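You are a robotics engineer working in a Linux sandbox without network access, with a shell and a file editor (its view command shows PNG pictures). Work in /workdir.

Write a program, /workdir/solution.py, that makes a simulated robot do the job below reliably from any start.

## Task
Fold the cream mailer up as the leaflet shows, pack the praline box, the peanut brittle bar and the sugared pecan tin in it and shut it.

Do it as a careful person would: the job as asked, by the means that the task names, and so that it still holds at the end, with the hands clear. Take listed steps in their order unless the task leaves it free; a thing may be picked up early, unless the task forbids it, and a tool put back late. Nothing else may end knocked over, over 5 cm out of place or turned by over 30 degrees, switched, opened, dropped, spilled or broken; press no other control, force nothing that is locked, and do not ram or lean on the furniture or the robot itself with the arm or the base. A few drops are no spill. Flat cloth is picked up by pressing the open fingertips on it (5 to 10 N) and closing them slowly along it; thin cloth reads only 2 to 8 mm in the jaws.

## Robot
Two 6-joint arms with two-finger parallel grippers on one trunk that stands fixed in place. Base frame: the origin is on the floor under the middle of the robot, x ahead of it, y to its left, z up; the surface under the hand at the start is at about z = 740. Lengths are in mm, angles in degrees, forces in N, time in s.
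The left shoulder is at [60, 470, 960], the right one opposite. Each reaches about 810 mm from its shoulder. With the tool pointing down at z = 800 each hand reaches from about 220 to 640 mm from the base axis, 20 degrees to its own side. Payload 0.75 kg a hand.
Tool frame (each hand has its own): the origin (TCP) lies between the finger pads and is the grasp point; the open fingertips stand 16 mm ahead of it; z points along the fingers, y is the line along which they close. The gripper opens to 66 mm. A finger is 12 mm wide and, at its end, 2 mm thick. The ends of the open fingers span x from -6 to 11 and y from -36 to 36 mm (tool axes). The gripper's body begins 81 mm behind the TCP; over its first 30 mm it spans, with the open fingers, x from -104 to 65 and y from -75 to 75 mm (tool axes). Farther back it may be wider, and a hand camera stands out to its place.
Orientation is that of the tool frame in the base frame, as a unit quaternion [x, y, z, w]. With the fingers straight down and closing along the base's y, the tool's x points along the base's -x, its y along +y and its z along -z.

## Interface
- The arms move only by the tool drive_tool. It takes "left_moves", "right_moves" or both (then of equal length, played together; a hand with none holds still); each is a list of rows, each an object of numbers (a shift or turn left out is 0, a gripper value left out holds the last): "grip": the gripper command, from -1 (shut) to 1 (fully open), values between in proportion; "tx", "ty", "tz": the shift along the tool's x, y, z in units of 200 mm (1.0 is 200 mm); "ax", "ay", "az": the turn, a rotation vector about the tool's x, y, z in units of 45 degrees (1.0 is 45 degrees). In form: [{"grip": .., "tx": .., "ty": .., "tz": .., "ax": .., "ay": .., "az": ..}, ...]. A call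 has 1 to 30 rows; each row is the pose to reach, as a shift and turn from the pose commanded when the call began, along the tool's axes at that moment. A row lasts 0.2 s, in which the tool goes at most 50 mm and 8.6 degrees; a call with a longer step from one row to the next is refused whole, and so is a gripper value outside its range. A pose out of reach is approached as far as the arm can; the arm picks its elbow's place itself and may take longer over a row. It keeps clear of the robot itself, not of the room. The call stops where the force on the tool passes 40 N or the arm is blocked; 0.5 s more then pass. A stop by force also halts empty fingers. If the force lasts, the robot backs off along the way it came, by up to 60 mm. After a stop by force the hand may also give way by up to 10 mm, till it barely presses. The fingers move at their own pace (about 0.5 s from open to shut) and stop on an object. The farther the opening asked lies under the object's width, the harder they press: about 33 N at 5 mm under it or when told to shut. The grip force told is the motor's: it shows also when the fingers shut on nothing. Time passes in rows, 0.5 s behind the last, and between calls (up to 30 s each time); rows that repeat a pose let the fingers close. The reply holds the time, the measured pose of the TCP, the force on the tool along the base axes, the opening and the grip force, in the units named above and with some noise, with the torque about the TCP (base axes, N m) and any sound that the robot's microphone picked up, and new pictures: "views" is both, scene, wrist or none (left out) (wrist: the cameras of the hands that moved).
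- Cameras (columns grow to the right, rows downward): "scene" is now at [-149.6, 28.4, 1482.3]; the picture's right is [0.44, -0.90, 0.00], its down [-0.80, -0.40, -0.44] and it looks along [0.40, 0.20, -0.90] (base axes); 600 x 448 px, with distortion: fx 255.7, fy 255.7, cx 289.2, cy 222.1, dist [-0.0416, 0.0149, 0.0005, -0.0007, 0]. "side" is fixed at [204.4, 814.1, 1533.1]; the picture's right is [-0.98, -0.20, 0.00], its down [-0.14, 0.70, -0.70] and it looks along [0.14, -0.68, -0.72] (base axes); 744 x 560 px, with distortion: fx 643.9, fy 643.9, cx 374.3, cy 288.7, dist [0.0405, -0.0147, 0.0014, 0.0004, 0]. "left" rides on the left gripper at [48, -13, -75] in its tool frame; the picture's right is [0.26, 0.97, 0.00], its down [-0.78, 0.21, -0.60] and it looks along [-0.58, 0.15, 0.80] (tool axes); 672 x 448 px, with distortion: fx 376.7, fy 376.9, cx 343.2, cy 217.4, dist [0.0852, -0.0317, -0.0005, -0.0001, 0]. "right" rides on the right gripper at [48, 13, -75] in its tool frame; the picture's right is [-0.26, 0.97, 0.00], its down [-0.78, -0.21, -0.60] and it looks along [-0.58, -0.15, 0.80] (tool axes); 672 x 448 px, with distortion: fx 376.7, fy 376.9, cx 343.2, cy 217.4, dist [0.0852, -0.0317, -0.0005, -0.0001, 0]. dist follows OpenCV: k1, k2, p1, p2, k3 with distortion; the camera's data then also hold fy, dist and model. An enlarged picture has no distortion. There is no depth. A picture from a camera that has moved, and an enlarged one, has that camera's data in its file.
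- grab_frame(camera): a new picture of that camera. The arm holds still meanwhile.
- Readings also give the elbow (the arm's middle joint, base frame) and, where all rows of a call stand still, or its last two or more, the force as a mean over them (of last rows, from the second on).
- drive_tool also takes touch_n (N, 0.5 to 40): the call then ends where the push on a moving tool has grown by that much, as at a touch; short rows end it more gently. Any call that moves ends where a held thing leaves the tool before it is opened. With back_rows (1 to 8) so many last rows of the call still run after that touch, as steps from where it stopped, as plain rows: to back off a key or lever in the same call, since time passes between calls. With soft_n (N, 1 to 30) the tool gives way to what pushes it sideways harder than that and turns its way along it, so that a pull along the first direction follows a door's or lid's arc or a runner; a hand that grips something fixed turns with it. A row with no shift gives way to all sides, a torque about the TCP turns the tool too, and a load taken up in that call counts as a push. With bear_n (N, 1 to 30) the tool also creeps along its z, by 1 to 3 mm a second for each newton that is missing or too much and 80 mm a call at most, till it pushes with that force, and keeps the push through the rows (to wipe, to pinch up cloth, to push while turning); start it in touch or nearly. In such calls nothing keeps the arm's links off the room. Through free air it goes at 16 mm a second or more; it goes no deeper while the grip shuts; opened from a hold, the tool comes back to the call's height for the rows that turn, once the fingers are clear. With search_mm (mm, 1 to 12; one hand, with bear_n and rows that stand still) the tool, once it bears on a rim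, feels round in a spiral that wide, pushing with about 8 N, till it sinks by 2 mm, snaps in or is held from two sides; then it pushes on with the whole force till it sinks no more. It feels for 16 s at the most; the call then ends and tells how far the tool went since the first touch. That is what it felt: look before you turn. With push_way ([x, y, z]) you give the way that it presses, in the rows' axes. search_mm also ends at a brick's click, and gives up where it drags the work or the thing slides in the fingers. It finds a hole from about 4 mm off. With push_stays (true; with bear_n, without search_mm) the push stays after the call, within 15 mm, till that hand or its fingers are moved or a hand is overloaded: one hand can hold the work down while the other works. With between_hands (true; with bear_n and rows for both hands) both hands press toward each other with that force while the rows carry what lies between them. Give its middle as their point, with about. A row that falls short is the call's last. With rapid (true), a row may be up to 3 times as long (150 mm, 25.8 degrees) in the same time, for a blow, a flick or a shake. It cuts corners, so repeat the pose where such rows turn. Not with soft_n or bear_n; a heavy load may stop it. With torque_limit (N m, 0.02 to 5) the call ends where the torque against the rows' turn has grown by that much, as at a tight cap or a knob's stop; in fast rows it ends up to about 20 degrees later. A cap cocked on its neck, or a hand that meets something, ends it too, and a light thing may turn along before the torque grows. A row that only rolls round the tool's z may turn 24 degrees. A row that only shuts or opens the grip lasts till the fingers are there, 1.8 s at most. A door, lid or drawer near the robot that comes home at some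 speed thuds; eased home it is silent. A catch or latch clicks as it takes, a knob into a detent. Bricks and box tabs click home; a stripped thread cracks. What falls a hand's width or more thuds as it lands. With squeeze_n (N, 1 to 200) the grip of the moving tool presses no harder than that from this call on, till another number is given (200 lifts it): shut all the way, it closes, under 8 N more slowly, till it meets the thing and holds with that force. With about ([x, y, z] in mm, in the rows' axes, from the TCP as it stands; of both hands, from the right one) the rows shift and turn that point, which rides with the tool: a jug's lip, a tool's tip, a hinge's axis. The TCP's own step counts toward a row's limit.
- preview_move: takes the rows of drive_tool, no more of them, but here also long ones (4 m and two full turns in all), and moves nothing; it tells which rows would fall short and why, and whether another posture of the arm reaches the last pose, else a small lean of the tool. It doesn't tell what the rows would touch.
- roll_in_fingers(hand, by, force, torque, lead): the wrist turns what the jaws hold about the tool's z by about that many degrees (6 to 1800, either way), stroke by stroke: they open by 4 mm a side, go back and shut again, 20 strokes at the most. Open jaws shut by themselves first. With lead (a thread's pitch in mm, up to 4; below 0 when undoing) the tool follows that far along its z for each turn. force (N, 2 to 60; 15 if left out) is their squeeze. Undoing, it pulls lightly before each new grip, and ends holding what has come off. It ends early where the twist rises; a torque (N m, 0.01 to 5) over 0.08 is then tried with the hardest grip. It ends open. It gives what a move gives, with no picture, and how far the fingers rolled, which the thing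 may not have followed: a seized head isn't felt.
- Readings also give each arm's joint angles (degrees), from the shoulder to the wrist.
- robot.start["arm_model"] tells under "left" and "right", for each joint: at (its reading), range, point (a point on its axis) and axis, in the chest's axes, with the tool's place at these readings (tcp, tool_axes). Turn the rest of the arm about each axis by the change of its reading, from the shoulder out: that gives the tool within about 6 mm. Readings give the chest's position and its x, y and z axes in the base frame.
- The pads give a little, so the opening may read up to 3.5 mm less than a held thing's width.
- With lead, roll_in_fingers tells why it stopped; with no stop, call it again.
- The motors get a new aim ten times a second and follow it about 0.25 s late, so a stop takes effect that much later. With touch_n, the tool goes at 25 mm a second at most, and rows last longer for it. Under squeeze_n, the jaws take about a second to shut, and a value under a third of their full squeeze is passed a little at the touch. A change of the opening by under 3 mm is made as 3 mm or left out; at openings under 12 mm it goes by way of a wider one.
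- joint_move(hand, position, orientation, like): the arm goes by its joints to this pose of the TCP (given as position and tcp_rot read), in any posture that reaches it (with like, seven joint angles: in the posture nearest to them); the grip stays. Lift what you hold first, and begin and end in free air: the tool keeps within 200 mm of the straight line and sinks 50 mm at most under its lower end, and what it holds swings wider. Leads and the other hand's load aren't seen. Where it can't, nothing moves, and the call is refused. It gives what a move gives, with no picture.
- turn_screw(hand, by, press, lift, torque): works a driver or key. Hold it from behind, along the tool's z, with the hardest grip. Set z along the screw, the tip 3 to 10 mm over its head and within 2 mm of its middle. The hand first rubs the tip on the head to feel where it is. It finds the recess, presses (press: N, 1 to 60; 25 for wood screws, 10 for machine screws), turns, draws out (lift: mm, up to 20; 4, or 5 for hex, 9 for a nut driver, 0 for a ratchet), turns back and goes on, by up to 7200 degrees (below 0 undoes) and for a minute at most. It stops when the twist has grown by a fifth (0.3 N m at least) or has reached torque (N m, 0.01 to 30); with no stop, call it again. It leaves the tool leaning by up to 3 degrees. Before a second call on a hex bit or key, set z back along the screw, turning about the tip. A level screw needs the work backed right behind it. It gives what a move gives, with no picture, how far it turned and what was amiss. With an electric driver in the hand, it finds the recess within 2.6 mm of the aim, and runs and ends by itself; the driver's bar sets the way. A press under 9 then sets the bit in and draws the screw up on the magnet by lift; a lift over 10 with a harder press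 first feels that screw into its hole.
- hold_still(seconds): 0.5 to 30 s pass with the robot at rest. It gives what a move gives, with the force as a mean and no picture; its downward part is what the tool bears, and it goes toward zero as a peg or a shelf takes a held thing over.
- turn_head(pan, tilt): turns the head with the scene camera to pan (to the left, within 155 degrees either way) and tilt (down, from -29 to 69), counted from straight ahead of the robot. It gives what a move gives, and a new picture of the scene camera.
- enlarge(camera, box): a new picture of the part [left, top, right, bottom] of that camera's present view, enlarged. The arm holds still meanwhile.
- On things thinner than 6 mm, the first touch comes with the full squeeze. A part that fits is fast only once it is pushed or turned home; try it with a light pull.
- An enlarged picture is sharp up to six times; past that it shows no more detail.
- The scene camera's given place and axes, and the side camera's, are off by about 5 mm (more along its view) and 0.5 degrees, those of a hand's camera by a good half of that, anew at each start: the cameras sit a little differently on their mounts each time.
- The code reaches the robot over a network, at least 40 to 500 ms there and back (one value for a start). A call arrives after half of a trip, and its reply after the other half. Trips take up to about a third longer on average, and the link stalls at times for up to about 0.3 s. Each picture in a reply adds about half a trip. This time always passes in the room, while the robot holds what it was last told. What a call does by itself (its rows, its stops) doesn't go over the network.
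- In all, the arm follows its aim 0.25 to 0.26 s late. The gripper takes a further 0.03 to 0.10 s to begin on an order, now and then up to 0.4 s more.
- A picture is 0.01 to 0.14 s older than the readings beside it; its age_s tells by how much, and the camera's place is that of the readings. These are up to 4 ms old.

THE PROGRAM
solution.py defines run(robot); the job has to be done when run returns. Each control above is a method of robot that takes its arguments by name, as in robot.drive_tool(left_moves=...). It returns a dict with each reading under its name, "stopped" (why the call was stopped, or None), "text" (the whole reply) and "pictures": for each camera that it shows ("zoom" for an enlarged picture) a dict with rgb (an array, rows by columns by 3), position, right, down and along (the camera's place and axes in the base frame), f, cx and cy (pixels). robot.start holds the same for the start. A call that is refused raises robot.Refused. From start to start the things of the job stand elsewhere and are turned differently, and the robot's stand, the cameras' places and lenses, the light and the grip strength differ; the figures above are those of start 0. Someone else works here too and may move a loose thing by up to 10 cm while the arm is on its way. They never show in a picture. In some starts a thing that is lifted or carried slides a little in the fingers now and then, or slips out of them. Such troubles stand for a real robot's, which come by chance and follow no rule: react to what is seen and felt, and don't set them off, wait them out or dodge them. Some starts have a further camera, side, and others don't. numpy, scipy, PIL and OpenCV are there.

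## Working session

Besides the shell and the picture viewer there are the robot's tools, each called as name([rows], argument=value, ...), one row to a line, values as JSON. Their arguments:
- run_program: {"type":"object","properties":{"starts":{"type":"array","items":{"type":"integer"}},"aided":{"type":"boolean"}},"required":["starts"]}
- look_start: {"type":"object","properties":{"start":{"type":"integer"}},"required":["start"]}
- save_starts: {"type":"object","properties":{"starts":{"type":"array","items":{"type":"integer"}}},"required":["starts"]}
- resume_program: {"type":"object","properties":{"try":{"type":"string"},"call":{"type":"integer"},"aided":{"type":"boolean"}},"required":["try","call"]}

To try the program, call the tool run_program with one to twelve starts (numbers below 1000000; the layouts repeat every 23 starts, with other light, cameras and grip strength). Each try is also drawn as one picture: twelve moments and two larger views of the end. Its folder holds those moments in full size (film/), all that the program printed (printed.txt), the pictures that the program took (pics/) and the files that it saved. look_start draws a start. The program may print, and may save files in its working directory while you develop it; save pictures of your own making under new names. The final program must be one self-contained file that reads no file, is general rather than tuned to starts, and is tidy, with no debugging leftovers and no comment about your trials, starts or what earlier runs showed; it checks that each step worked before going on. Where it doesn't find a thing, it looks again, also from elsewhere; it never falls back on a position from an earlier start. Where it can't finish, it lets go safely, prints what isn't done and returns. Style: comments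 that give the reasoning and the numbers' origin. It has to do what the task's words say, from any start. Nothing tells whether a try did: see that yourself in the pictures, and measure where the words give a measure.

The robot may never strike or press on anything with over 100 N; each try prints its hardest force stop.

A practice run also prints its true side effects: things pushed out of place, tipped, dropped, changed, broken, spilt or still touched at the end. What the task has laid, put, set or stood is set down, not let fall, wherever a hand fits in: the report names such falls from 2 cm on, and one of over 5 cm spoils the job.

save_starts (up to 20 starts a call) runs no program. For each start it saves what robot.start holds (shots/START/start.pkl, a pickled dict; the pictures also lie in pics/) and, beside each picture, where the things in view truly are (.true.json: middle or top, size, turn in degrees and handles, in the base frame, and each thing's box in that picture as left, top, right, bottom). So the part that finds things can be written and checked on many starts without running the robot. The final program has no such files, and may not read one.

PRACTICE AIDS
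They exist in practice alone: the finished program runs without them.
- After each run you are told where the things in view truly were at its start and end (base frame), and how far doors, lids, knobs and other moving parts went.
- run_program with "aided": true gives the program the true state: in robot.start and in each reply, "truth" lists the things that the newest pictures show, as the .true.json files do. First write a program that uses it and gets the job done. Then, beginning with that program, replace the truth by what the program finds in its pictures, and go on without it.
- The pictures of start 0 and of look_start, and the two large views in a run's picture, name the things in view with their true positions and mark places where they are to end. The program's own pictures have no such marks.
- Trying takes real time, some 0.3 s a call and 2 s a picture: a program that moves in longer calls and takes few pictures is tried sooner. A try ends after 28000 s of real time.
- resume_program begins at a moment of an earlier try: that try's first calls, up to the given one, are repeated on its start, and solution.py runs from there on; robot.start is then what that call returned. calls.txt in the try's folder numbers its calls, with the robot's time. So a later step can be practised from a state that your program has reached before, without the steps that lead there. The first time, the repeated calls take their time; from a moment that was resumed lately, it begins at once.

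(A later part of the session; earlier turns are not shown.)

```bash
cd /workdir; cat src/g_shut.py src/h_run.py src/z_dev.py
```

```text
class Shutter(Folder):
    """Packs the open box and shuts it."""

    def lean_back(self):
        """The gripper is wider than the box is deep, so back wall and lid have to lean out of its way."""
        self.hold("left", "top")
        R = self.box.R @ axes(leaning(1, 30, -25), Y, -X)

        def tip(a, off=0):
            return Way(self.box.folded({"back": a}).on("tuck", 10, 232, CARD + 4 + off), R, 0, step=14)

        self.enter("right", tip(90, 10), 200)
        self.move("right", *[tip(a) for a in (80, 70, 60)], Way(), Way(), tip(80, 10))
        self.leave("right")
        self.look({"back": 64})

    def inside(self, name):
        """Looks whether the item lies in the box, on those packed before."""
        view, z = self.look(), TABLE + CARD + ITEM_HEIGHT * len(self.packed)
        centre, _, fit = find_item(view, name, self.box.origin - 130, self.box.origin + 130, z)
        if fit > 0.35 and (abs(self.box.local(centre)[:2]) < (65, 35)).all():
            self.packed.append(name)
        return name in self.packed

    def pack(self, name):
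        """Stacks the item in the middle, as the wings and the tuck flap will hang down along the walls."""
        self.release()
        if self.inside(name):
            return
        self.take(name)
        hand, _, offset = self.carried
        s = SIDE[hand]
        p, held = self.arm[hand].aim
        R = self.box.R @ reaching(-s * X, np.degrees(np.arccos(-held[2, 2])))
        layer = len(self.packed)
        # The fingers' backs need more room, the deeper they go; the leaning back wall gives it.
        y = 12 if layer == 0 else 7
        at = lambda x, y, z: self.box.at(x, y, z) - R @ offset
        foot = CARD + ITEM_HEIGHT * layer
        beside = at(s * 210, -10, 30)
        # On the way there the wrist must roll the way round that keeps off its stop.
        rolls = [bearing(q - shoulder(hand)) + wrap(bearing(-A[:, 0]) - bearing(q - shoulder(hand))) for q, A in ((p, held), (beside, R))]
        self.move(hand, Way((p + beside) / 2, rot_z((rolls[1] - rolls[0]) / 2) @ held), Way(beside, R))
        self.look()
        self.check_load()
        self.move(hand, Way(at(s * 175, -10, 78), R), Way(at(0, -10, 78)), Way(at(0, y, 70)))
        self.set_down(at(0, y, foot))
        self.move(hand, Way(at(0, y, 75), step=12), Way(at(0, 0, 95)))
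        self.leave(hand)
        self.inside(name)

    def crease_tuck(self):
        """Twists the flap in a pinch, and so brings the back wall upright.

        Its spring against the front wall is all that holds the lid shut, so it is bent to 100 only.
        """
        self.hold("left", "top")
        rest, bent = self.box.angles["back"], self.box.angles["tuck"]

        def grip(a, back, off=0, width=None):
            A, t = self.box.folded({"back": back, "tuck": a}).frames()["tuck"]
            z = -sin(80) * X - cos(80) * Y
            return Way(A @ (np.array([42, 218, CARD / 2]) - off * z) + t, A @ axes(z, Z, Y), width, step=14)

        self.enter("right", grip(bent, rest, 60, 50), 170)
        self.move("right", grip(bent, rest), Way(width=0), Way(), Way())
        self.check_pinch("right", "tuck flap")
        self.move("right", *[grip(a, np.interp(a - bent, (0, 40), (rest, 92))) for a in (10, 20, 30, 45, 60, 75, 90, 100) if a > bent])
        self.pause(3)
        self.move("right", *[grip(a, 90) for a in (90, 78, 66)], Way(width=30), Way(), grip(60, 90, 60))
        self.leave("right", 160)
        self.look({"back": 89, "tuck": 56})

    def crease_wing(self, hand):
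        """By a twist, as a push hard enough to break the crease would turn the box round."""
        s, name = SIDE[hand], hand + " wing"
        self.hold(OTHER[hand], "top")
        rest, z = self.box.angles[name], -s * cos(55) * X - sin(55) * Y

        def grip(a, off=0, width=None):
            A, t = self.box.folded({name: a}).frames()[name]
            return Way(A @ (np.array([s * 102, 148, CARD / 2]) - off * z) + t, A @ axes(z, Z, -Y), width, step=14)

        self.enter(hand, grip(rest, 50, 40), 160)
        self.move(hand, grip(rest), Way(width=0), Way(), Way())
        self.check_pinch(hand, "wing")
        self.move(hand, *[grip(a) for a in (10, 20, 30, 45, 58) if a > rest], Way())
        self.move(hand, grip(45), grip(34), Way(width=24), Way(), grip(30, 50))
        self.leave(hand, 150)
        self.look({name: 28})

    def fold_wing(self, hand):
        """Pinches the wing flat on the lid. It then stays past square and clears the side wall."""
        s, name = SIDE[hand], hand + " wing"
        self.hold(OTHER[hand], "top")

        def tip(a, off=0, out=0, force=0):
            """One finger on the wing's outside; the other closes in on the lid's back."""
            frames = self.box.folded({name: a}).frames()
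            (A, t), (L, lid) = frames[name], frames["lid"]
            p = A @ [s * (122 + out), 154, -off - np.interp(a, (0, 25, 90, 180), (7, 2, 1.5, 0))] + t
            width = 66 if a <= 90 else min(66, (p - lid) @ L[:, 2] + np.interp(a, (90, 130, 175), (22, 4, 0)))
            push = force * (A[:, 2] - 0.6 * (a < 50) * s * A[:, 0] - 0.5 * (a < 130) * L[:, 1])
            return Way(p - width / 2 * L[:, 2], L @ axes(-s * cos(15) * X - sin(15) * Y, Z, -Y), width, push, step=8)

        rest = self.box.angles[name]
        self.enter(hand, tip(rest - 10, 8, 45), 150)
        self.move(hand, tip(rest - 10, 4), *[tip(a, force=np.interp(a, (40, 90, 130, 150), (1, 2.5, 3, 0)))
                                             for a in (rest, *range(45, 136, 15), 145, 155, 165, 172) if a >= rest])
        self.move(hand, Way(width=0), Way(), Way(), squeeze_n=12)
        self.pause(4)
        self.move(hand, *[tip(a) for a in (160, 145, 130, 115, 100)], tip(90, 30), squeeze_n=200)
        self.leave(hand, 130)
        self.look({name: 102})

    def crease_lid(self):
        self.hold("right", "top")
        R = self.box.R @ axes(leaning(-1, 35, 0), Y, -X)

        def tip(a, off=0, force=0):
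            A, t = self.box.folded({"lid": a}).frames()["lid"]
            p = A @ [20, 174, -off - np.interp(a, (0, 24, 48), (14, 8, 1))] + t
            return Way(p, R, 0, force * (A[:, 2] - 0.5 * (a < 40) * A[:, 1]), step=8)

        self.enter("left", tip(0, 12), 215)
        self.move("left", tip(0), *[tip(a, force=np.interp(a, (16, 32), (5, 2))) for a in range(8, 65, 8)])
        self.pause(3)
        self.move("left", *[tip(a) for a in (52, 40, 30)])
        self.leave("left", 180)
        self.locked["back"] = 90     # its ears are now caught in the side walls
        self.look({"lid": 33})

    def tuck_in(self):
        """One finger on the lid and one on the tuck flap bend the flap under and steer it behind the wall."""
        self.hold("right", "top")
        along = self.box.R[:, 0]

        def facing(y):
            down = np.cross(y, along)
            return axes(cos(16) * down + sin(16) * along, y, -along), down

        def span(lid, tuck, up=0, off=0, on_lid=0, on_tuck=0):
            frames = self.box.folded({"lid": lid, "tuck": tuck}).frames()
            (L, l), (T, t) = frames["lid"], frames["tuck"]
            a, b = L @ [0, 165, -off] + l, T @ [0, 227, 0] + t
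            R, down = facing(unit(a - b))
            return Way((a + b) / 2 - (up + 1.4) * down, R, np.linalg.norm(a - b), on_lid * L[:, 2] + on_tuck * T[:, 2], step=5)

        def push(lid, width=66, up=0, force=4):
            """The rear finger alone; the front one opens away from the wall."""
            L, l = self.box.folded({"lid": lid}).frames()["lid"]
            y = self.box.R @ rot(np.interp(lid, (62, 80), (24, 0)) * X) @ Y
            R, down = facing(y)
            return Way(L @ [0, 165, 0] + l - width / 2 * y - (up + 1.4) * down, R, width, force * L[:, 2], step=5)

        lid, tuck = self.box.angles["lid"], self.box.angles["tuck"]
        if lid > 56 and self.box.local(self.box.on("tuck", 0, 247, 0))[1] > -46:
            self.enter("left", push(lid - 4, up=15, force=0), 140)       # the flap is in already
        else:
            self.enter("left", span(38, tuck, 25, 3), 0)
            self.move("left", span(38, tuck, 8, 3))
            # The flap stops on the wings at 115; its edge then passes 10 mm behind the front wall.
            for stage in ([span(40, tuck, 0, 3, 0, 1), span(41, max(tuck, 68), 0, 3, 0, 3), span(42, 80, 0, 3, 0, 4)],
                          [span(42, 92, 0, 3, 0, 5), span(42, 104, 0, 2, 0, 6), span(43, 116, 0, 0, 1, 7)],
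                          [span(50, 116, 0, 0, 2.5, 7), span(56, 116, 0, 0, 3, 7), span(62, 115, 0, 0, 3, 7)]):
                self.move("left", *stage, Way(push=stage[-1].push))
            self.move("left", push(62, 46), push(62, 56), push(64))
        for a in (72, 82, 93):
            self.move("left", push(a - 5), push(a))
            if self.where("left")[0][2] - self.arm["left"].aim[0][2] > 9:
                break       # something is in the lid's way, and is not to be forced
        else:
            self.pause(10)
        self.move("left", push(a - 7, force=0), push(a - 7, up=40, force=0))
        self.leave("left", 130)
        self.look({"lid": 90, "tuck": 90})


# ------------------------------------------------------------------ the job

class Job(Shutter):

    def begin(self):
        for hand in HANDS:
            self.park(hand)
        self.face_table()
        self.look_flat()
        for hand in HANDS:
            self.learn_mount(hand)
        self.calibrate()

    def stages(self):
        """Lists of steps in the leaflet's order: what to do, how, and how to tell that it is done."""

        def past(name, angle):
            return lambda: self.box.angles[name] > angle

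        def side(hand, angle):
            return lambda: sum(self.box.angles[name] for name in rolled(hand, 0)) > angle

        def wing(hand, angle):
            return lambda: self.box.angles[hand + " wing"] > angle or self.box.angles["lid"] > 20

        yield [("find the mailer", self.begin, (), None)]
        yield [("lay the blank straight", self.place, (), None)]
        yield [("crease the back wall", self.crease_back, (), past("back", 25)),
               ("crease the front wall", self.bring_down, (), past("front", 25)),
               ("fold the front wall up", self.fold_front, (), past("front", 70)),
               ("fold the back wall up", self.fold_back, (), past("back", 65))]
        yield [(f"fold the {hand} {wall} ear in", self.fold_ear, (hand, wall), past(f"{hand} {wall} ear", 65))
               for hand in HANDS for wall in ("back", "front")]
        for hand in HANDS[::-1]:
            yield [(f"crease the {hand} side", self.crease_side, (hand,), side(hand, 7)),
                   (f"raise the {hand} side", self.raise_side, (hand,), side(hand, 38)),
                   (f"lock the {hand} side", self.roll_side, (hand,), lambda: hand + " inner" in self.locked)]
        for name in ITEMS:
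            yield [("lean the lid back", self.lean_back, (), lambda: self.box.angles["back"] < 68),
                   (f"pack the {name}", self.pack, (name,), lambda: name in self.packed)]
        yield [("fold the tuck flap", self.crease_tuck, (), past("tuck", 40))]
        for hand in HANDS[::-1]:
            yield [(f"crease the {hand} wing", self.crease_wing, (hand,), wing(hand, 15)),
                   (f"fold the {hand} wing", self.fold_wing, (hand,), wing(hand, 92))]
        yield [("crease the lid", self.crease_lid, (), past("lid", 20)),
               ("shut the lid", self.tuck_in, (), past("lid", 85)),
               ("let go", self.let_go, (), lambda: all(map(self.parked, HANDS)))]

    def let_go(self):
        self.release()
        for hand in HANDS:
            self.park(hand)
        self.look({"lid": 90})

    def complete(self, steps):
        """Goes on with the first of the steps that is not done, so one that comes undone is repeated."""
        tries, ended = dict.fromkeys((step[0] for step in steps), 0), set()
        while True:
            left = [step for step in steps if not (step[3]() if step[3] else step[0] in ended)]
            if not left:
                return
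            what, action, arguments, _ = left[0]
            tries[what] += 1
            if tries[what] > 4:
                raise Trouble(f"could not {what}")
            try:
                self.attempt(what, action, arguments)
                ended.add(what)
            except Trouble as trouble:
                print(f"Trying to {what}: {trouble}")
                self.retreat()
                if left[0][3]:
                    self.look({name: a for name, a in self.box.angles.items() if name not in self.locked})

    def attempt(self, what, action, arguments):
        action(*arguments)

    def retreat(self):
        """Sets down what is carried, lets go and parks both hands, the holder last."""
        if self.carried:
            self.put_down()
        for hand in HANDS:
            if hand != self.holder[0] and not self.parked(hand):
                self.move(hand, Way(self.where(hand)[0], width=min(self.reading[hand + "_width"] + 20, 66)), Way(), squeeze_n=200)
                self.leave(hand, 110, 40)
        self.release()

    def work(self):
        try:
            for steps in self.stages():
                self.complete(steps)
            print("The mailer is folded, packed and shut.")
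        except Trouble as trouble:
            print(f"Not done: {trouble}")
            self.retreat()


def run(robot):
    Job(robot).work()


# ================= dev layer
import pickle,os,sys,time,glob,traceback
DRY=os.environ.get('DRY')
np.set_printoptions(precision=1,suppress=True,linewidth=200)
LOG=open('log.txt','w'); LOOKS_F=open('looks.pkl','wb')
def log(*a): print(*a,file=LOG,flush=True)
def myname(n): return n[13:].replace('lid wing','wing').replace('wall top','top').replace(' wall','').replace(' flap','')
def short(n): return ''.join(w[0] for w in n.replace('wing','W').replace('top','T').replace('tuck','K').replace('lid','D').split())
KNOWN={}
def pivot(n):
    P=PANELS[n]; y={'front ear':-76.1,'back ear':76.4,'wing':147.9}.get(n.split(' ',1)[-1],P[1][1]); return P[1][0],y,1.5
def true_mailer(T,known=KNOWN):
    ms=[t for t in T if t['name']=='cream mailer']; parts={myname(t['name']):t for t in T if 'now' in t}
    known.update({n:t['now'] for n,t in parts.items()})
    if not ms: return None
    m=ms[0]; hid=[]
    for n in parts:
        k=PANELS[n][0]
        while k!='floor':
            if k not in parts and k not in hid: hid.append(k)
            k=PANELS[k][0]
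    mk=lambda x:Mailer(x[:3],rot_z(x[3])@rot([x[4],x[5],0]),{**known,**dict(zip(hid,x[6:]))})
    def res(x):
        b=mk(x); F=b.frames(); o=[b.at(0,0,1.5)-m['centre'],[wrap(x[3]-m['yaw']),np.hypot(x[4],x[5])-m['tilt']],[.003*(v-known.get(k,0)) for k,v in zip(hid,x[6:])]]
        for n,t in parts.items(): o+=[F[n][0]@pivot(n)+F[n][1]-t['pivot'],60*(F[n][0]@PANELS[n][2]-t['axis'])]
        return np.concatenate(o)
    x=least_squares(res,[*m['centre'],m['yaw'],-m['tilt']-.01,0.01,*[known.get(k,0) for k in hid]],loss='soft_l1').x
    if m['tilt']<.6 and abs(x[2]-740)<1.5: x[2]=740; x[4:6]=0
    x[6:]=wrap(x[6:]-60)+60; known.update(zip(hid,x[6:]))
    return mk(x)
def floor_down(b):
    R=rot_z(b.yaw); return Mailer(np.r_[(b.at(0,44,1.5)-R@[0,44,1.5])[:2],740],R,b.angles,np.degrees(np.arcsin(-b.R[2,1]))>10)
class Count:
    def __init__(s,robot): s._r=robot; s.n=0; s.start=robot.start; s.Refused=robot.Refused; s.last={}; s.pos={}
    def __getattr__(s,name):
        def f(**k):
            s.n+=1; r=getattr(s._r,name)(**k)
            if name=='preview_move': return r
            o=[]
            for l in r['text'].split('\n'):
                if any(w in l for w in ('sound','heard','click','thud')): o.append(l)
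            if r.get('stopped'): o.append('STOP '+r['stopped'][:60])
            for t in r.get('truth',[]):
                if 'now' in t:
                    n=short(myname(t['name'])); KNOWN[myname(t['name'])]=t['now']
                    if abs(t['now']-s.last.get(n,0))>2: s.last[n]=t['now']; o.append(f"{n}={t['now']:.0f}")
                elif t['name'] in ITEMS or t['name']=='cream mailer':
                    v=np.r_[t['centre'],t['yaw'],t['tilt']]; n=t['name'].split()[-1]
                    if abs(v-s.pos.get(n,0)).max()>1: s.pos[n]=v; o.append(f"{n}{np.round(v-[0,0,740,0,0]).astype(int)}".replace('  ',' '))
            s.note+=' '+' '.join(o) if o else ''
            return r
        return f
class Dev(Job):
    TRUE=False; STOP=None; states={}
    def call(s,name,**k):
        r=Job.call(s,name,**k)
        if s.robot.note and name not in('drive_tool',): log(f'  #{s.robot.n} {name[:5]}',s.robot.note); s.robot.note=''
        return r
    def move_both(s,ways,**k):
        try: Job.move_both(s,ways,**k)
        finally:
            o=[]
            for h in ways:
                p,R=s.where(h); b=s.box or Mailer([0,0,0],np.eye(3)); f=lambda v:','.join(f'{x:.0f}' for x in v)
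                o.append(f"{h[0].upper()} {f(b.local(p))} e{f((p-s.arm[h].aim[0])@b.R)} w{s.reading[h+'_width']:.0f}")
            fr=sys._getframe(1); fr=fr.f_back if fr.f_code.co_name=='move' else fr
            if s.robot.note or fr.f_code.co_name not in('enter','leave','lift_off') or max(abs(s.where(h)[0]-s.arm[h].aim[0]).max() for h in ways)>3: log(f'  #{s.robot.n} {fr.f_code.co_name}',*o,'|'+s.robot.note)
            s.robot.note=''
    def enlarged(s,*a):
        s.view=Job.enlarged(s,*a); return s.view
    def look(s,expected=None):
        prior=s.box; t0=time.process_time(); expected=expected or {}
        try: return Job.look(s,expected)
        finally:
            T=s.reading.get('truth'); b=true_mailer(T) if T else None; b=b and Mailer(s.G[0]@b.origin+s.G[1],s.G[0]@b.R,b.angles); pic=s.reading['pictures']['zoom']
            rec=dict(n=s.robot.n,step=s.step,pic={**pic,'rgb':cv2.imencode('.png',pic['rgb'])[1]},camera=s.view.camera,prior=prior.__dict__,seen=s.box.__dict__,locked=dict(s.locked),expected=expected,holder=s.holder,packed=list(s.packed),leaflet=s.leaflet,
                hands={h:(*s.where(h),s.reading[h+'_width']) for h in HANDS},true=b and (b.origin,b.R,b.angles),truth=T)
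            pickle.dump(rec,LOOKS_F); LOOKS_F.flush(); f,n=evidence(s.view,s.box)
            o=f'  #{s.robot.n} SEE q{f/max(n,1):.2f} {s.box.origin[:2]} {s.box.yaw:.1f} '+'tipped '*int(s.box.tipped)+' '.join(f'{short(n)}{v:.0f}' for n,v in s.box.angles.items() if n in expected and len(expected)<5 or abs(v-prior.angles[n])>3)
            if b:
                c=floor_down(b); o+=f' ERR {(s.box.origin-c.origin)[:2]} {wrap(s.box.yaw-c.yaw):.1f} '+' '.join(f'{short(n)}{v-c.angles[n]:+.0f}' for n,v in s.box.angles.items() if abs(v-c.angles[n])>4 and n not in s.locked)
                if s.TRUE: s.box=c
            log(o,f'({time.process_time()-t0:.0f}s)')
    def calibrate(s):
        Job.calibrate(s); T=s.reading.get('truth'); b=true_mailer(T) if T else None
        if b: G=s.box.R@b.R.T; s.G=(G,s.box.origin-G@b.origin)
        log('CAL',s.arm['left'].zero,s.arm['right'].zero,s.scene_error,b and ((s.box.origin-b.origin)[:2],round(wrap(s.box.yaw-b.yaw),1)))
    def complete(s,steps):
        s.stage+=1
        if s.stage>=s.first: Job.complete(s,steps)
    def attempt(s,what,step,arguments):
        s.step=what; log(f"== #{s.robot.n} t{s.reading['t']:.0f} {what}")
        st={k:v for k,v in s.__dict__.items() if k not in('robot','reading','arm','box','scene','view','first','count')}
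        s.states[s.robot.n]=pickle.dumps((st,{h:a.__dict__ for h,a in s.arm.items()},s.box and s.box.__dict__,getattr(s,'scene',None) and {k:v for k,v in s.scene.__dict__.items() if k not in('rgb','light','dark','tones','clear')},KNOWN,{k:v for k,v in s.reading.items() if k not in('pictures','arm_model')}))
        pickle.dump(s.states,open('states.pkl','wb'))
        if what==s.STOP: raise KeyboardInterrupt
        s.count[what]=s.count.get(what,0)+1
        if s.count[what]>1: print('again:',what,f'#{s.robot.n}')
        if s.count[what]>s.TRIES: raise KeyboardInterrupt
        try: step(*arguments)
        except Trouble as t: log('TROUBLE',t); raise
    stage=-1; first=0; TRIES=4; count={}
def run(robot):
    g=Dev(Count(robot)); g.robot.note=''; t0=time.time()
    if RESUME:
        st,arms,box,scene,kn,rd=pickle.loads(pickle.load(open(f'/workdir/runs/{RESUME[0]}/states.pkl','rb'))[RESUME[1]])
        g.__dict__.update(st); g.box=box and Mailer(**box); KNOWN.update(kn); g.robot.n=RESUME[1]; g.first=g.stage; g.stage=-1; g.reading={**rd,**robot.start}
        g.scene=View.__new__(View); g.scene.__dict__.update(scene)
        for h in HANDS: g.arm[h].__dict__.update(arms[h])
    try: g.work()
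    except KeyboardInterrupt: print('stopped at',g.step)
    except Exception: print(traceback.format_exc()[-700:])
    finally:
        log(f"END t{g.reading['t']:.0f} real {time.time()-t0:.0f}")
```

```bash
cd /workdir; cat src/c_vision.py
```

```text
# ------------------------------------------------------------------ pictures

TABLE = 740.0


class View:
    """A picture with its camera; `camera` (axes, place) replaces the one that was read."""

    def __init__(self, picture, camera=None):
        self.rgb = cv2.GaussianBlur(picture["rgb"].astype(np.float32), (0, 0), 0.8)
        self.size = np.array(self.rgb.shape[1::-1])
        self.f = np.array([picture["f"], picture.get("fy", picture["f"])])
        self.centre = np.array([picture["cx"], picture["cy"]]) - 0.5     # pixel centres at whole numbers
        self.dist = np.array(picture.get("dist", np.zeros(5)), float)
        self.camera = camera or camera_of(picture)
        red, green, blue = cv2.split(self.rgb)
        # Card is the brightest thing in view, and wood differs from it most in blue.
        self.light = (green + 2 * blue) / 3
        self.light /= max(np.percentile(self.light, 99), 120)
        # Shaded card differs from wood in redness only. One unit is a clear edge in either.
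        self.tones = np.dstack([np.log(self.light + 0.1) / 0.15, (red - green) / (red + green + 20) / 0.05])
        # The robot is dark and has no colour.
        dark = (red - blue < 0.3 * red + 3) & (abs(red - green) < 0.12 * red + 4) & (self.light < 0.4) | (red + green < 70)
        self.dark = cv2.morphologyEx(dark.astype(np.uint8), cv2.MORPH_OPEN, np.ones((4, 4)))
        self.ignore(self.dark)

    def ignore(self, mask):
        self.clear = np.float32(cv2.erode(1 - mask, np.ones((7, 7)), borderValue=0))

    def covered(self, *bodies):
        """The mask of convex bodies, each given by points."""
        mask = np.zeros_like(self.dark)
        for points in bodies:
            cv2.fillConvexPoly(mask, cv2.convexHull(np.int32(self.pixels(points))), 1)
        return mask

    def pixels(self, P, camera=None):
        R, origin = camera or self.camera
        c = (P - origin) @ R
        depth = np.maximum(c[..., 2], 1)
        x, y = np.clip(c[..., 0] / depth, -1.6, 1.6), np.clip(c[..., 1] / depth, -1.6, 1.6)
        k1, k2, p1, p2, _ = self.dist
        r = x * x + y * y
        k = 1 + r * (k1 + k2 * np.minimum(r, 1.5))
        return np.stack([x * k + 2 * p1 * x * y + p2 * (r + 2 * x * x),
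                         y * k + 2 * p2 * x * y + p1 * (r + 2 * y * y)], -1) * self.f + self.centre

    def sample(self, image, uv):
        uv = uv.astype(np.float32)
        return cv2.remap(np.asarray(image, np.float32), uv[..., 0], uv[..., 1], cv2.INTER_LINEAR)


def camera_of(picture):
    R = np.c_[picture["right"], picture["down"], picture["along"]]
    return Rotation.from_matrix(R).as_matrix(), np.array(picture["position"], float)


def nudged(camera, x):
    """The camera after a turn x[:3] and a shift x[3:6] in its own axes."""
    return camera[0] @ rot(x[:3]), camera[1] + camera[0] @ x[3:6]


class Plan:
    """A grid of square cells on a level plane; rows run along the base's x, columns along its y."""

    def __init__(self, low, high, cell, z=TABLE):
        self.low, self.cell = np.array(low[:2], float), cell
        x, y = np.meshgrid(np.arange(low[0], high[0], cell), np.arange(low[1], high[1], cell), indexing="ij")
        self.points = np.stack([x, y, np.full_like(x, z)], -1).astype(float)

    def seen(self, view, image):
        return view.sample(image, view.pixels(self.points))

    def filled(self, *polygons):
        mask = np.zeros(self.points.shape[:2], np.uint8)
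        for polygon in polygons:
            cv2.fillPoly(mask, [np.int32(16 * (polygon[:, 1::-1] - self.low[::-1]) / self.cell)], 1, shift=4)
        return mask

    def match(self, score, shape, yaws, band):
        """Best place and yaw for shape(yaw): score high within it and low in a band round it."""
        half = int(max(abs(np.vstack(shape(yaw))[:, :2]).max() for yaw in yaws) / self.cell + band / self.cell) + 1
        stamp = Plan(-half * self.cell * np.ones(2), (half + 0.5) * self.cell * np.ones(2), self.cell)
        score = cv2.copyMakeBorder(score, *[half] * 4, cv2.BORDER_CONSTANT)
        best = (-np.inf,)
        for yaw in yaws:
            inner = stamp.filled(*shape(yaw))
            outer = cv2.distanceTransform(1 - inner, cv2.DIST_L2, 3) * self.cell < band
            ring = outer - inner.astype(np.float32)
            fit = cv2.matchTemplate(score, np.float32(inner / inner.sum() - ring / ring.sum()) / 2, cv2.TM_CCORR)
            if fit.max() > best[0]:
                best = (fit.max(), self.points.reshape(-1, 3)[fit.argmax()], yaw)
        return best


def align(view, outline, spread, reaches, x=None):
    """Fits parameters, known to `spread`, so that a model's edges fall on the picture's.

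    outline(x) gives the edges that show at x: a function from parameters to their pixels, their
    outward normals and the sign of their step in brightness (0 if unknown). Each edge point is
    drawn to the steps within `reach` pixels along its normal, the nearer the stronger.
    Gives the parameters, their covariance and the number of edge points found and sought.
    """
    spread = np.array(spread, float)
    x = np.zeros(len(spread)) if x is None else np.array(x, float)
    for reach in reaches:
        pixels, normals, signs = outline(x)
        uv = pixels(x)
        if len(uv) < 4:
            return x, np.diag(spread ** 2), 0, 0
        J = np.stack([((pixels(x + d / 100) - uv) * normals).sum(1) * 100 for d in np.diag(spread)], 1)
        t = np.arange(-reach, reach + 0.1, 0.5)
        steps, clear = edge_steps(view, uv, normals, signs, t)
        change = np.zeros(len(x))
        for width in reach * np.array([0.5, 0.4, 0.3, 0.25, 0.25, 0.25]):
            pull = steps * np.exp(-0.5 * ((t - (J @ change)[:, None]) / width) ** 2)
            total = pull.sum(1) + 1e-9
            found = total / (total + 0.5)
            # Neighbouring points err alike, so each counts as if good to a few pixels only.
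            weight = found / width ** 2
            knowledge = J.T @ (J * weight[:, None]) + np.eye(len(x))
            change = np.linalg.solve(knowledge, J.T @ (weight * (pull @ t) / total) - x / spread)
        x = x + change * spread
    return x, np.linalg.inv(knowledge) * np.outer(spread, spread), found.sum(), clear[:, len(t) // 2].sum()


def edge_steps(view, uv, normals, signs, t):
    """How sharp a step there is at the offsets t from each point, and where the view is clear."""
    line = uv[:, None] + normals[:, None] * t[:, None]
    inner, outer = line - normals[:, None], line + normals[:, None]
    # A bright card's edge falls by over 0.1 in two pixels, wood grain and creases by under 0.04.
    signed = ((view.sample(view.light, inner) - view.sample(view.light, outer)) * signs[:, None] - 0.03) / 0.1
    either = np.linalg.norm(view.sample(view.tones, inner) - view.sample(view.tones, outer), axis=2) - 0.4
    clear = view.sample(view.clear, line) > 0.9
    return np.maximum(np.where(signs[:, None], signed, either), 0) ** 2 * clear, clear


# ------------------------------------------------------------------ seeing the mailer

def make_rim():
    """Points along all panels' outlines: panel, place, outward way, and the crease they lie on."""
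    rim = []
    for index, (name, (_, _, _, outline)) in enumerate(PANELS.items()):
        turning = np.sign(cv2.contourArea(np.float32(outline), True))
        for a, b in zip(outline, np.roll(outline, -1, 0)):
            length = np.linalg.norm(b - a)
            for u in (np.arange(round(length / 7)) + 0.5) / max(round(length / 7), 1):
                p, out = a + u * (b - a), turning * np.array([b[1] - a[1], a[0] - b[0]]) / length
                beyond = panel_at(p + 0.6 * out)
                rim.append((index, *p, *out, -1 if beyond < 0 else max(index, beyond)))
    rim = np.array(rim)
    return rim[:, 0].astype(int), rim[:, 1:3], rim[:, 3:5], rim[:, 5].astype(int)


FLAT = Plan((-260, -140), (260, 280), 0.5)
PANEL_MAP = np.max([(i + 1) * FLAT.filled(panel[3]) for i, panel in enumerate(PANELS.values())], 0).astype(int) - 1


def panel_at(p):
    i = np.clip(np.round((p[..., :2] - FLAT.low) / FLAT.cell).astype(int), 0, np.array(PANEL_MAP.shape) - 1)
    return PANEL_MAP[i[..., 0], i[..., 1]]


RIM = make_rim()


def stacked(box):
    frames = box.frames()
    return np.array([frames[name][0] for name in PANELS]), np.array([frames[name][1] for name in PANELS])


def card_hit(R, t, eye, P):
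    """How far in front of the points P the rays from the eye first meet card (-inf: never), and which."""
    start = np.einsum("ki,kij->kj", eye - t, R)[:, None]
    ray = (P - eye) @ R
    share = (CARD / 2 - start[..., 2]) / np.where(abs(ray[..., 2]) < 1e-6, 1e-6, ray[..., 2])
    hit = (panel_at(np.clip(start + share[..., None] * ray, -999, 999)) == np.arange(len(R))[:, None]) & (share > 0)
    ahead = np.where(hit, 1 - share, -np.inf)
    return ahead.max(0) * np.linalg.norm(P - eye, axis=1), ahead.argmax(0)


def faces(box, R, t, eye):
    """Whether each panel shows its inner face, and how bright it is beside level card."""
    inner = ((eye - t) * R[:, :, 2]).sum(1) > CARD / 2
    # The light is overhead, so the bent tuck flap shades all that is under it.
    shade = np.interp(np.where(inner, 1, -1) * R[:, 2, 2], (-0.1, 0.05, 0.4, 0.8), (0.2, 0.5, 0.75, 1))
    return inner, shade * np.where(inner, np.interp(box.angles["tuck"] + box.angles["lid"], (20, 50, 90), (1, 0.45, 0.2)), 1)


def visible_rim(view, box, camera):
    """Points on the edges of the faces that a camera sees.

    Gives their panels, their places on the flat blank, their outward normals in the picture
    and the sign of their step in brightness.
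    """
    (R, t), eye = stacked(box), camera[1]
    inner, shade = faces(box, R, t, eye)
    open_rim = abs(np.array([0, *box.angles.values(), 90]))[RIM[3]] > 25
    index, flat, out, crease = (part[open_rim] for part in RIM)
    A, local = R[index], np.c_[flat, CARD * inner[index]]
    P = np.einsum("nij,nj->ni", A, local) + t[index]
    outward = np.einsum("nij,nj->ni", A[:, :, :2], out)
    along = np.cross(A[:, :, 2], outward)
    across = np.cross(along, P - eye)
    across *= (np.sign((across * outward).sum(1)) / np.linalg.norm(across, axis=1))[:, None]
    uv = view.pixels(P, camera)
    normals = (view.pixels(P + along, camera) - uv)[:, ::-1] * [1, -1]
    normals *= (np.sign((normals * (view.pixels(P + across, camera) - uv)).sum(1)) / (np.linalg.norm(normals, axis=1) + 1e-9))[:, None]
    gap, behind = card_hit(R, t, eye, P + 4 * across)
    backed, bright, raised = gap > -np.inf, shade[index] > 0.7, P[:, 2] > TABLE + 8
    cut = (crease < 0) & raised & ((outward * (eye - P)).sum(1) > 0)
    # Beside a cut edge that shows, the clearer step is on the side of the brighter card.
    local[cut & ~bright, 2] = CARD - local[cut & ~bright, 2]
    contrast = np.log(shade[index] / np.where(backed & ~(cut & bright), shade[behind], 0.4))   # wood, cut edge
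    keep = ((card_hit(R, t, eye, P - 2 * outward)[0] < 0.5) & ((uv > -30) & (uv < view.size + 30)).all(1)
            & (cut | ~backed | (abs(contrast) > 0.2)) & (raised | bright))      # a wall's foot is lost in its shadow
    signs = np.sign(contrast) * (abs(contrast) > 0.45) * bright
    return index[keep], local[keep], normals[keep], signs[keep]


def placed(box, index, local):
    R, t = stacked(box)
    return np.einsum("nij,nj->ni", R[index], local) + t[index]


def mailer_outline(view, model):
    """For align(); model(x) gives the mailer and the camera."""

    def outline(x):
        index, local, normals, signs = visible_rim(view, *model(x))

        def pixels(x):
            box, camera = model(x)
            # The last parameter is the blur by which a bright thing looks bigger.
            return view.pixels(placed(box, index, local), camera) + x[-1] * signs[:, None] * normals

        return pixels, normals, signs

    return outline


def evidence(view, box):
    """The edges of this mailer that the picture shows, and those that it should show."""
    index, local, normals, signs = visible_rim(view, box, view.camera)
    uv = view.pixels(placed(box, index, local))
    steps, clear = edge_steps(view, uv, normals, signs, np.arange(-3, 3.1))
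    # Points that fall together in the picture count once.
    weight = clear.all(1) / np.exp(-(abs(uv[:, None] - uv) ** 2).sum(2) / 32).sum(1)
    return np.array([weight @ np.minimum(steps.max(1), 1), weight.sum()])


class Judge:
    """Rates how well a mailer explains a picture, by its edges and by its faces."""

    SHADES = np.linspace(0.1, 1, 10)

    def __init__(self, view, leaflet):
        self.view = view
        tones, use = view.tones[::2, ::2], view.clear[::2, ::2].copy()
        if leaflet is not None:      # it is as white as card
            use *= 1 - view.covered(np.c_[leaflet, np.full(len(leaflet), TABLE)])[::2, ::2]
        wood = np.median(tones[use > 0], axis=0)
        card = np.median(tones[view.light[::2, ::2] >= np.percentile(view.light, 98), 1])
        # Faces that look down are lit by the wood, and take on its colour.
        models = [wood] + [(np.log(shade + 0.1) / 0.15, np.interp(shade, (0.2, 0.4), ((card + wood[1]) / 2, card))) for shade in self.SHADES]
        misfits = np.array([np.minimum((((tones - model) / (2.5, 1.2)) ** 2).sum(2) / 4, 1) for model in models])
        self.gains = ((misfits[0] - misfits) * use).reshape(len(models), -1)

    def __call__(self, box):
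        (R, t), eye = stacked(box), self.view.camera[1]
        drawn = np.zeros(self.view.dark[::2, ::2].shape, np.uint8)
        corners = [np.c_[panel[3], np.full(len(panel[3]), CARD / 2)] @ A.T + p for panel, A, p in zip(PANELS.values(), R, t)]
        for points, shade in sorted(zip(corners, faces(box, R, t, eye)[1]), key=lambda face: -np.linalg.norm(face[0].mean(0) - eye)):
            cv2.fillPoly(drawn, [np.int32(8 * self.view.pixels(points))], 1 + int(abs(self.SHADES - shade).argmin()), shift=4)
        # About 0.9 of true edge points are found, and 0.2 of false ones. One counts as 200 pixels of a face.
        return evidence(self.view, box) @ [1, -0.55] + self.gains[drawn.ravel(), np.arange(drawn.size)].sum() / 50


def search_place(view, box, reach, step):
    """The mailer, shifted by up to `reach` and turned to where its edges fit the picture best."""
    index, local, normals, _ = visible_rim(view, box, view.camera)
    points, facing = (placed(box, index, local) - box.origin)[::2], np.degrees(np.arctan2(normals[::2, 1], normals[::2, 0]))
    slopes = [cv2.Sobel(view.tones, -1, *order) / 4 for order in ((1, 0), (0, 1))]
    maps = []
    for a in range(0, 180, 15):
        edges = np.clip(np.linalg.norm(cos(a) * slopes[0] + sin(a) * slopes[1], axis=2) - 0.4
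                        - np.linalg.norm(cos(a) * slopes[1] - sin(a) * slopes[0], axis=2), 0, 1) * view.clear
        maps.append(cv2.blur(cv2.dilate(edges, np.ones((3, 3))), (step, step)) + 0.4 * (1 - view.clear))
    maps = np.array(maps)
    shifts = np.array([(x, y, 0) for x in range(-reach, reach + 1, step) for y in range(-reach, reach + 1, step)])
    best = (-np.inf,)
    for turn in np.arange(-reach, reach + 1, step * 1.5) / 3:
        uv = np.clip(view.pixels(box.origin + shifts[:, None] + points @ rot_z(turn).T).round(), 0, view.size - 1).astype(int)
        fit = maps[np.round((facing - turn) / 15).astype(int) % 12, uv[..., 1], uv[..., 0]].mean(1)
        if fit.max() > best[0]:
            best = (fit.max(), shifts[fit.argmax()], turn)
    return box.moved(*best[1:])


def search_angles(judge, box, likely):
    """Tries each of these creases through its whole range; on equal evidence the likely angle wins."""
    for name, angle in likely.items():
        # The lid stops on the front wall, the tuck flap on the wings.
        tried = [box.angles[name], *range(-6, {"lid": 94, "tuck": 118}.get(name, 146), 3)]
        box = max((box.folded({name: a}, box.tipped) for a in tried),
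                  key=lambda box: judge(box) - min(abs(box.angles[name] - angle) / 20, 1.5))
    return box


def refine(view, box, spreads, reaches):
    """Fits the place and the creases' angles, which are known to `spreads`."""
    names = [name for name in CREASES if spreads[name]]

    def model(x):
        angles = {name: box.angles[name] + change for name, change in zip(names, x[3:])}
        return box.folded(angles, box.tipped).moved(x[:2], x[2]), view.camera

    return model(align(view, mailer_outline(view, model), [5, 5, 2, *map(spreads.get, names), 0.3], reaches)[0])[0]


def track(judge, before, expected, spreads, tippings):
    """The mailer as the picture shows it, and the share of its edges that are found.

    It is sought near its last place with only the expected creases changed; where that
    leaves edges unexplained, with all loose creases changed, and then farther away.
    """
    view, found = judge.view, []
    loose = {name: expected.get(name, before.angles[name]) for name in CREASES if spreads[name]}
    ways = [{name: before.angles[name] + u * (a - before.angles[name]) for name, a in expected.items()}
            for u in np.linspace(0, 1, 11 if expected else 1)]
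    for reach, step, likely in ((10, 2, expected), (10, 2, loose), (120, 6, loose)):
        guesses = [before.folded(angles, tipped) for tipped in tippings for angles in ways[::10]]
        box = max((refine(view, search_place(view, box, reach, step), spreads, (6, 4)) for box in guesses), key=judge)
        box = max([box] + [box.folded(angles, box.tipped) for angles in ways], key=judge)
        found.append(refine(view, search_angles(judge, box, likely), spreads, (6, 4, 3)))
        box = max(found, key=judge)
        seen, sought = evidence(view, box)
        if seen > (0.7 if likely is loose else 0.85) * sought:
            break
    return box, seen / max(sought, 45)


def card_score(view):
    """Near 1 on card, near -1 on wood, 0 where the robot is in the way."""
    return np.clip((view.light - 0.72) / 0.1, -1, 1) * (1 - view.dark)


def find_blank(view):
    """The flat blank, wherever it lies, and the share of its outline that is seen there."""
    plan = Plan((150, -560), (760, 560), 4)
    shape = lambda yaw: [panel[3] @ rot_z(yaw)[:2, :2].T for panel in PANELS.values()]
    _, origin, yaw = plan.match(plan.seen(view, card_score(view)), shape, range(-180, 180, 3), 20)
    model = lambda x: (Mailer(origin + [x[0], x[1], 0], rot_z(yaw + x[2])), view.camera)
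    x, _, found, sought = align(view, mailer_outline(view, model), [8, 8, 4, 0.5], (12, 6, 4))
    return model(x)[0], found / max(sought, 100)


# ------------------------------------------------------------------ seeing the other things

ITEM_HEIGHT = 16.0
# Length, width, and the wrapper's range of hue and least saturation. The table's hue is 20 to 33.
ITEMS = {"praline box": (95, 50, (-85, 13), 0.1),
         "peanut brittle bar": (100, 40, (37, 66), 0.36),
         "sugared pecan tin": (53, 53, (72, 185), 0.14)}


def item_outline(name, yaw=0):
    length, width = ITEMS[name][:2]
    if length == width:
        a = np.arange(0, 360, 15)
        return np.c_[cos(a), sin(a)] * width / 2
    return np.array([[1, 1], [-1, 1], [-1, -1], [1, -1]]) * [length / 2, width / 2] @ rot_z(yaw)[:2, :2].T


def colour_score(view, hues, saturation):
    hue, strength, _ = cv2.split(cv2.cvtColor(view.rgb / 255, cv2.COLOR_RGB2HSV))
    within = np.ptp(hues) / 2 - abs(wrap(hue - np.mean(hues)))
    return np.clip(np.minimum(within / 3, (strength - saturation) / 0.05), -1, 1) * (1 - view.dark)


def find_item(view, name, low, high, z=TABLE):
    """Middle of the item's foot, its yaw, and how well it fits (1 at best); it stands at height z."""
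    score, middle = colour_score(view, *ITEMS[name][2:]), z + ITEM_HEIGHT / 2
    round_one = ITEMS[name][0] == ITEMS[name][1]
    plan = Plan(low, high, 3, middle)
    _, centre, yaw = plan.match(plan.seen(view, score), lambda yaw: [item_outline(name, yaw)],
                                [0] if round_one else range(0, 180, 10), 10)
    # Seen on the plane through its middle, the top and the foot are shifted opposite ways.
    sight = centre - view.camera[1]
    shift = sight[:2] / sight[2] * ITEM_HEIGHT / 2

    def shape(yaw):
        both = np.vstack([item_outline(name, yaw) + shift, item_outline(name, yaw) - shift])
        return [cv2.convexHull(np.float32(both))[:, 0]]

    plan = Plan(centre - 80, centre + 80, 1, middle)
    fit, centre, yaw = plan.match(plan.seen(view, score), shape, [0] if round_one else yaw + np.arange(-12, 13, 1.5), 6)
    return np.r_[centre[:2], z], yaw, fit


def hull_of(plan, mask):
    """The convex outline of the mask's biggest patch, in the base frame."""
    count, labels, stats, _ = cv2.connectedComponentsWithStats(mask)
    if count < 2:
        return None
    cells = np.argwhere(labels == 1 + stats[1:, cv2.CC_STAT_AREA].argmax())
    return cv2.convexHull(np.float32(cells * plan.cell + plan.low))[:, 0].astype(float)


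def depth_in(polygon, points):
    """How far inside a convex polygon each point lies; below 0 outside."""
    sides = np.roll(polygon, -1, 0) - polygon
    inward = sides[:, ::-1] * [-1, 1] / np.linalg.norm(sides, axis=1)[:, None]
    inward *= np.sign(cv2.contourArea(np.float32(polygon), True))
    return (np.asarray(points)[..., :2] @ inward.T - (polygon * inward).sum(1)).min(-1)


def blank_shape(box):
    return [box.origin[:2] + panel[3] @ box.R[:2, :2].T for panel in PANELS.values()]


def find_table(view, blank):
    """Outlines of the table top, as far as it is seen, and of the part that the leaflet hides."""
    plan = Plan((150, -700), (900, 700), 2)
    opened = lambda mask, size: cv2.morphologyEx(np.uint8(mask), cv2.MORPH_OPEN, np.ones((size, size)))
    on_blank = cv2.dilate(plan.filled(*blank_shape(blank)), np.ones((5, 5)))
    wood, red = plan.seen(view, colour_score(view, (8, 42), 0.15)) > 0, plan.seen(view, view.rgb[..., 0])
    wood &= (red > 0.55 * np.median(red[wood])) & (on_blank == 0)       # the table's front face is darker
    white = plan.seen(view, np.minimum(view.light - 0.6, -colour_score(view, (0, 360), 0.33))) > 0
    leaflet = cv2.morphologyEx(np.uint8(white & (on_blank == 0) & (plan.points[..., 0] > 500)), cv2.MORPH_CLOSE, np.ones((5, 5)))
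    table = hull_of(plan, opened(cv2.morphologyEx(np.uint8(wood), cv2.MORPH_CLOSE, np.ones((5, 5))), 9))
    return table, hull_of(plan, opened(leaflet, 4))


# ------------------------------------------------------------------ where the hands truly are

def finger_edges():
    """Points on the open fingers' outline as a hand camera sees it, and their ways (tool axes).

    The lines are fitted to the hand cameras' pictures; d is the distance behind the tip.
    """
    points, ways = [], []
    for s in (-1, 1):
        for d in range(2, 34, 2):
            points += [(-4.9 - 0.34 * d, s * (33 + 0.09 * d), -d), (5.1 + 0.21 * d, s * (33.6 + 0.43 * d), -d)]
            ways += [(0.34 * s, -0.09, s), (0.21 * s, 0.43, -s)]
        points += [(x, s * 33, 0) for x in np.linspace(-3.5, 3.5, 8)]
        ways += [(s, 0, 0)] * 8
    return np.array(points), np.array(ways)


def find_mount(view):
    """The hand camera's axes and place from the fingertips; view.camera holds their first guess."""
    points, ways = finger_edges()
    view.light = np.minimum(view.rgb[..., 0] / 180, 0.6)       # wood and card count alike here
    view.ignore(0 * view.dark)

    def outline(x):
        camera = nudged(view.camera, x)
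        way = view.pixels(points + ways, camera) - view.pixels(points, camera)
        normals = way[:, ::-1] * [1, -1] / np.linalg.norm(way, axis=1)[:, None]
        return lambda x: view.pixels(points, nudged(view.camera, x)), normals, -np.ones(len(points))

    x, _, found, _ = align(view, outline, [0.2, 0.2, 0.2, 2.5, 2.5, 4], (40, 24, 12, 6, 4))
    return nudged(view.camera, x), found / len(points)
```

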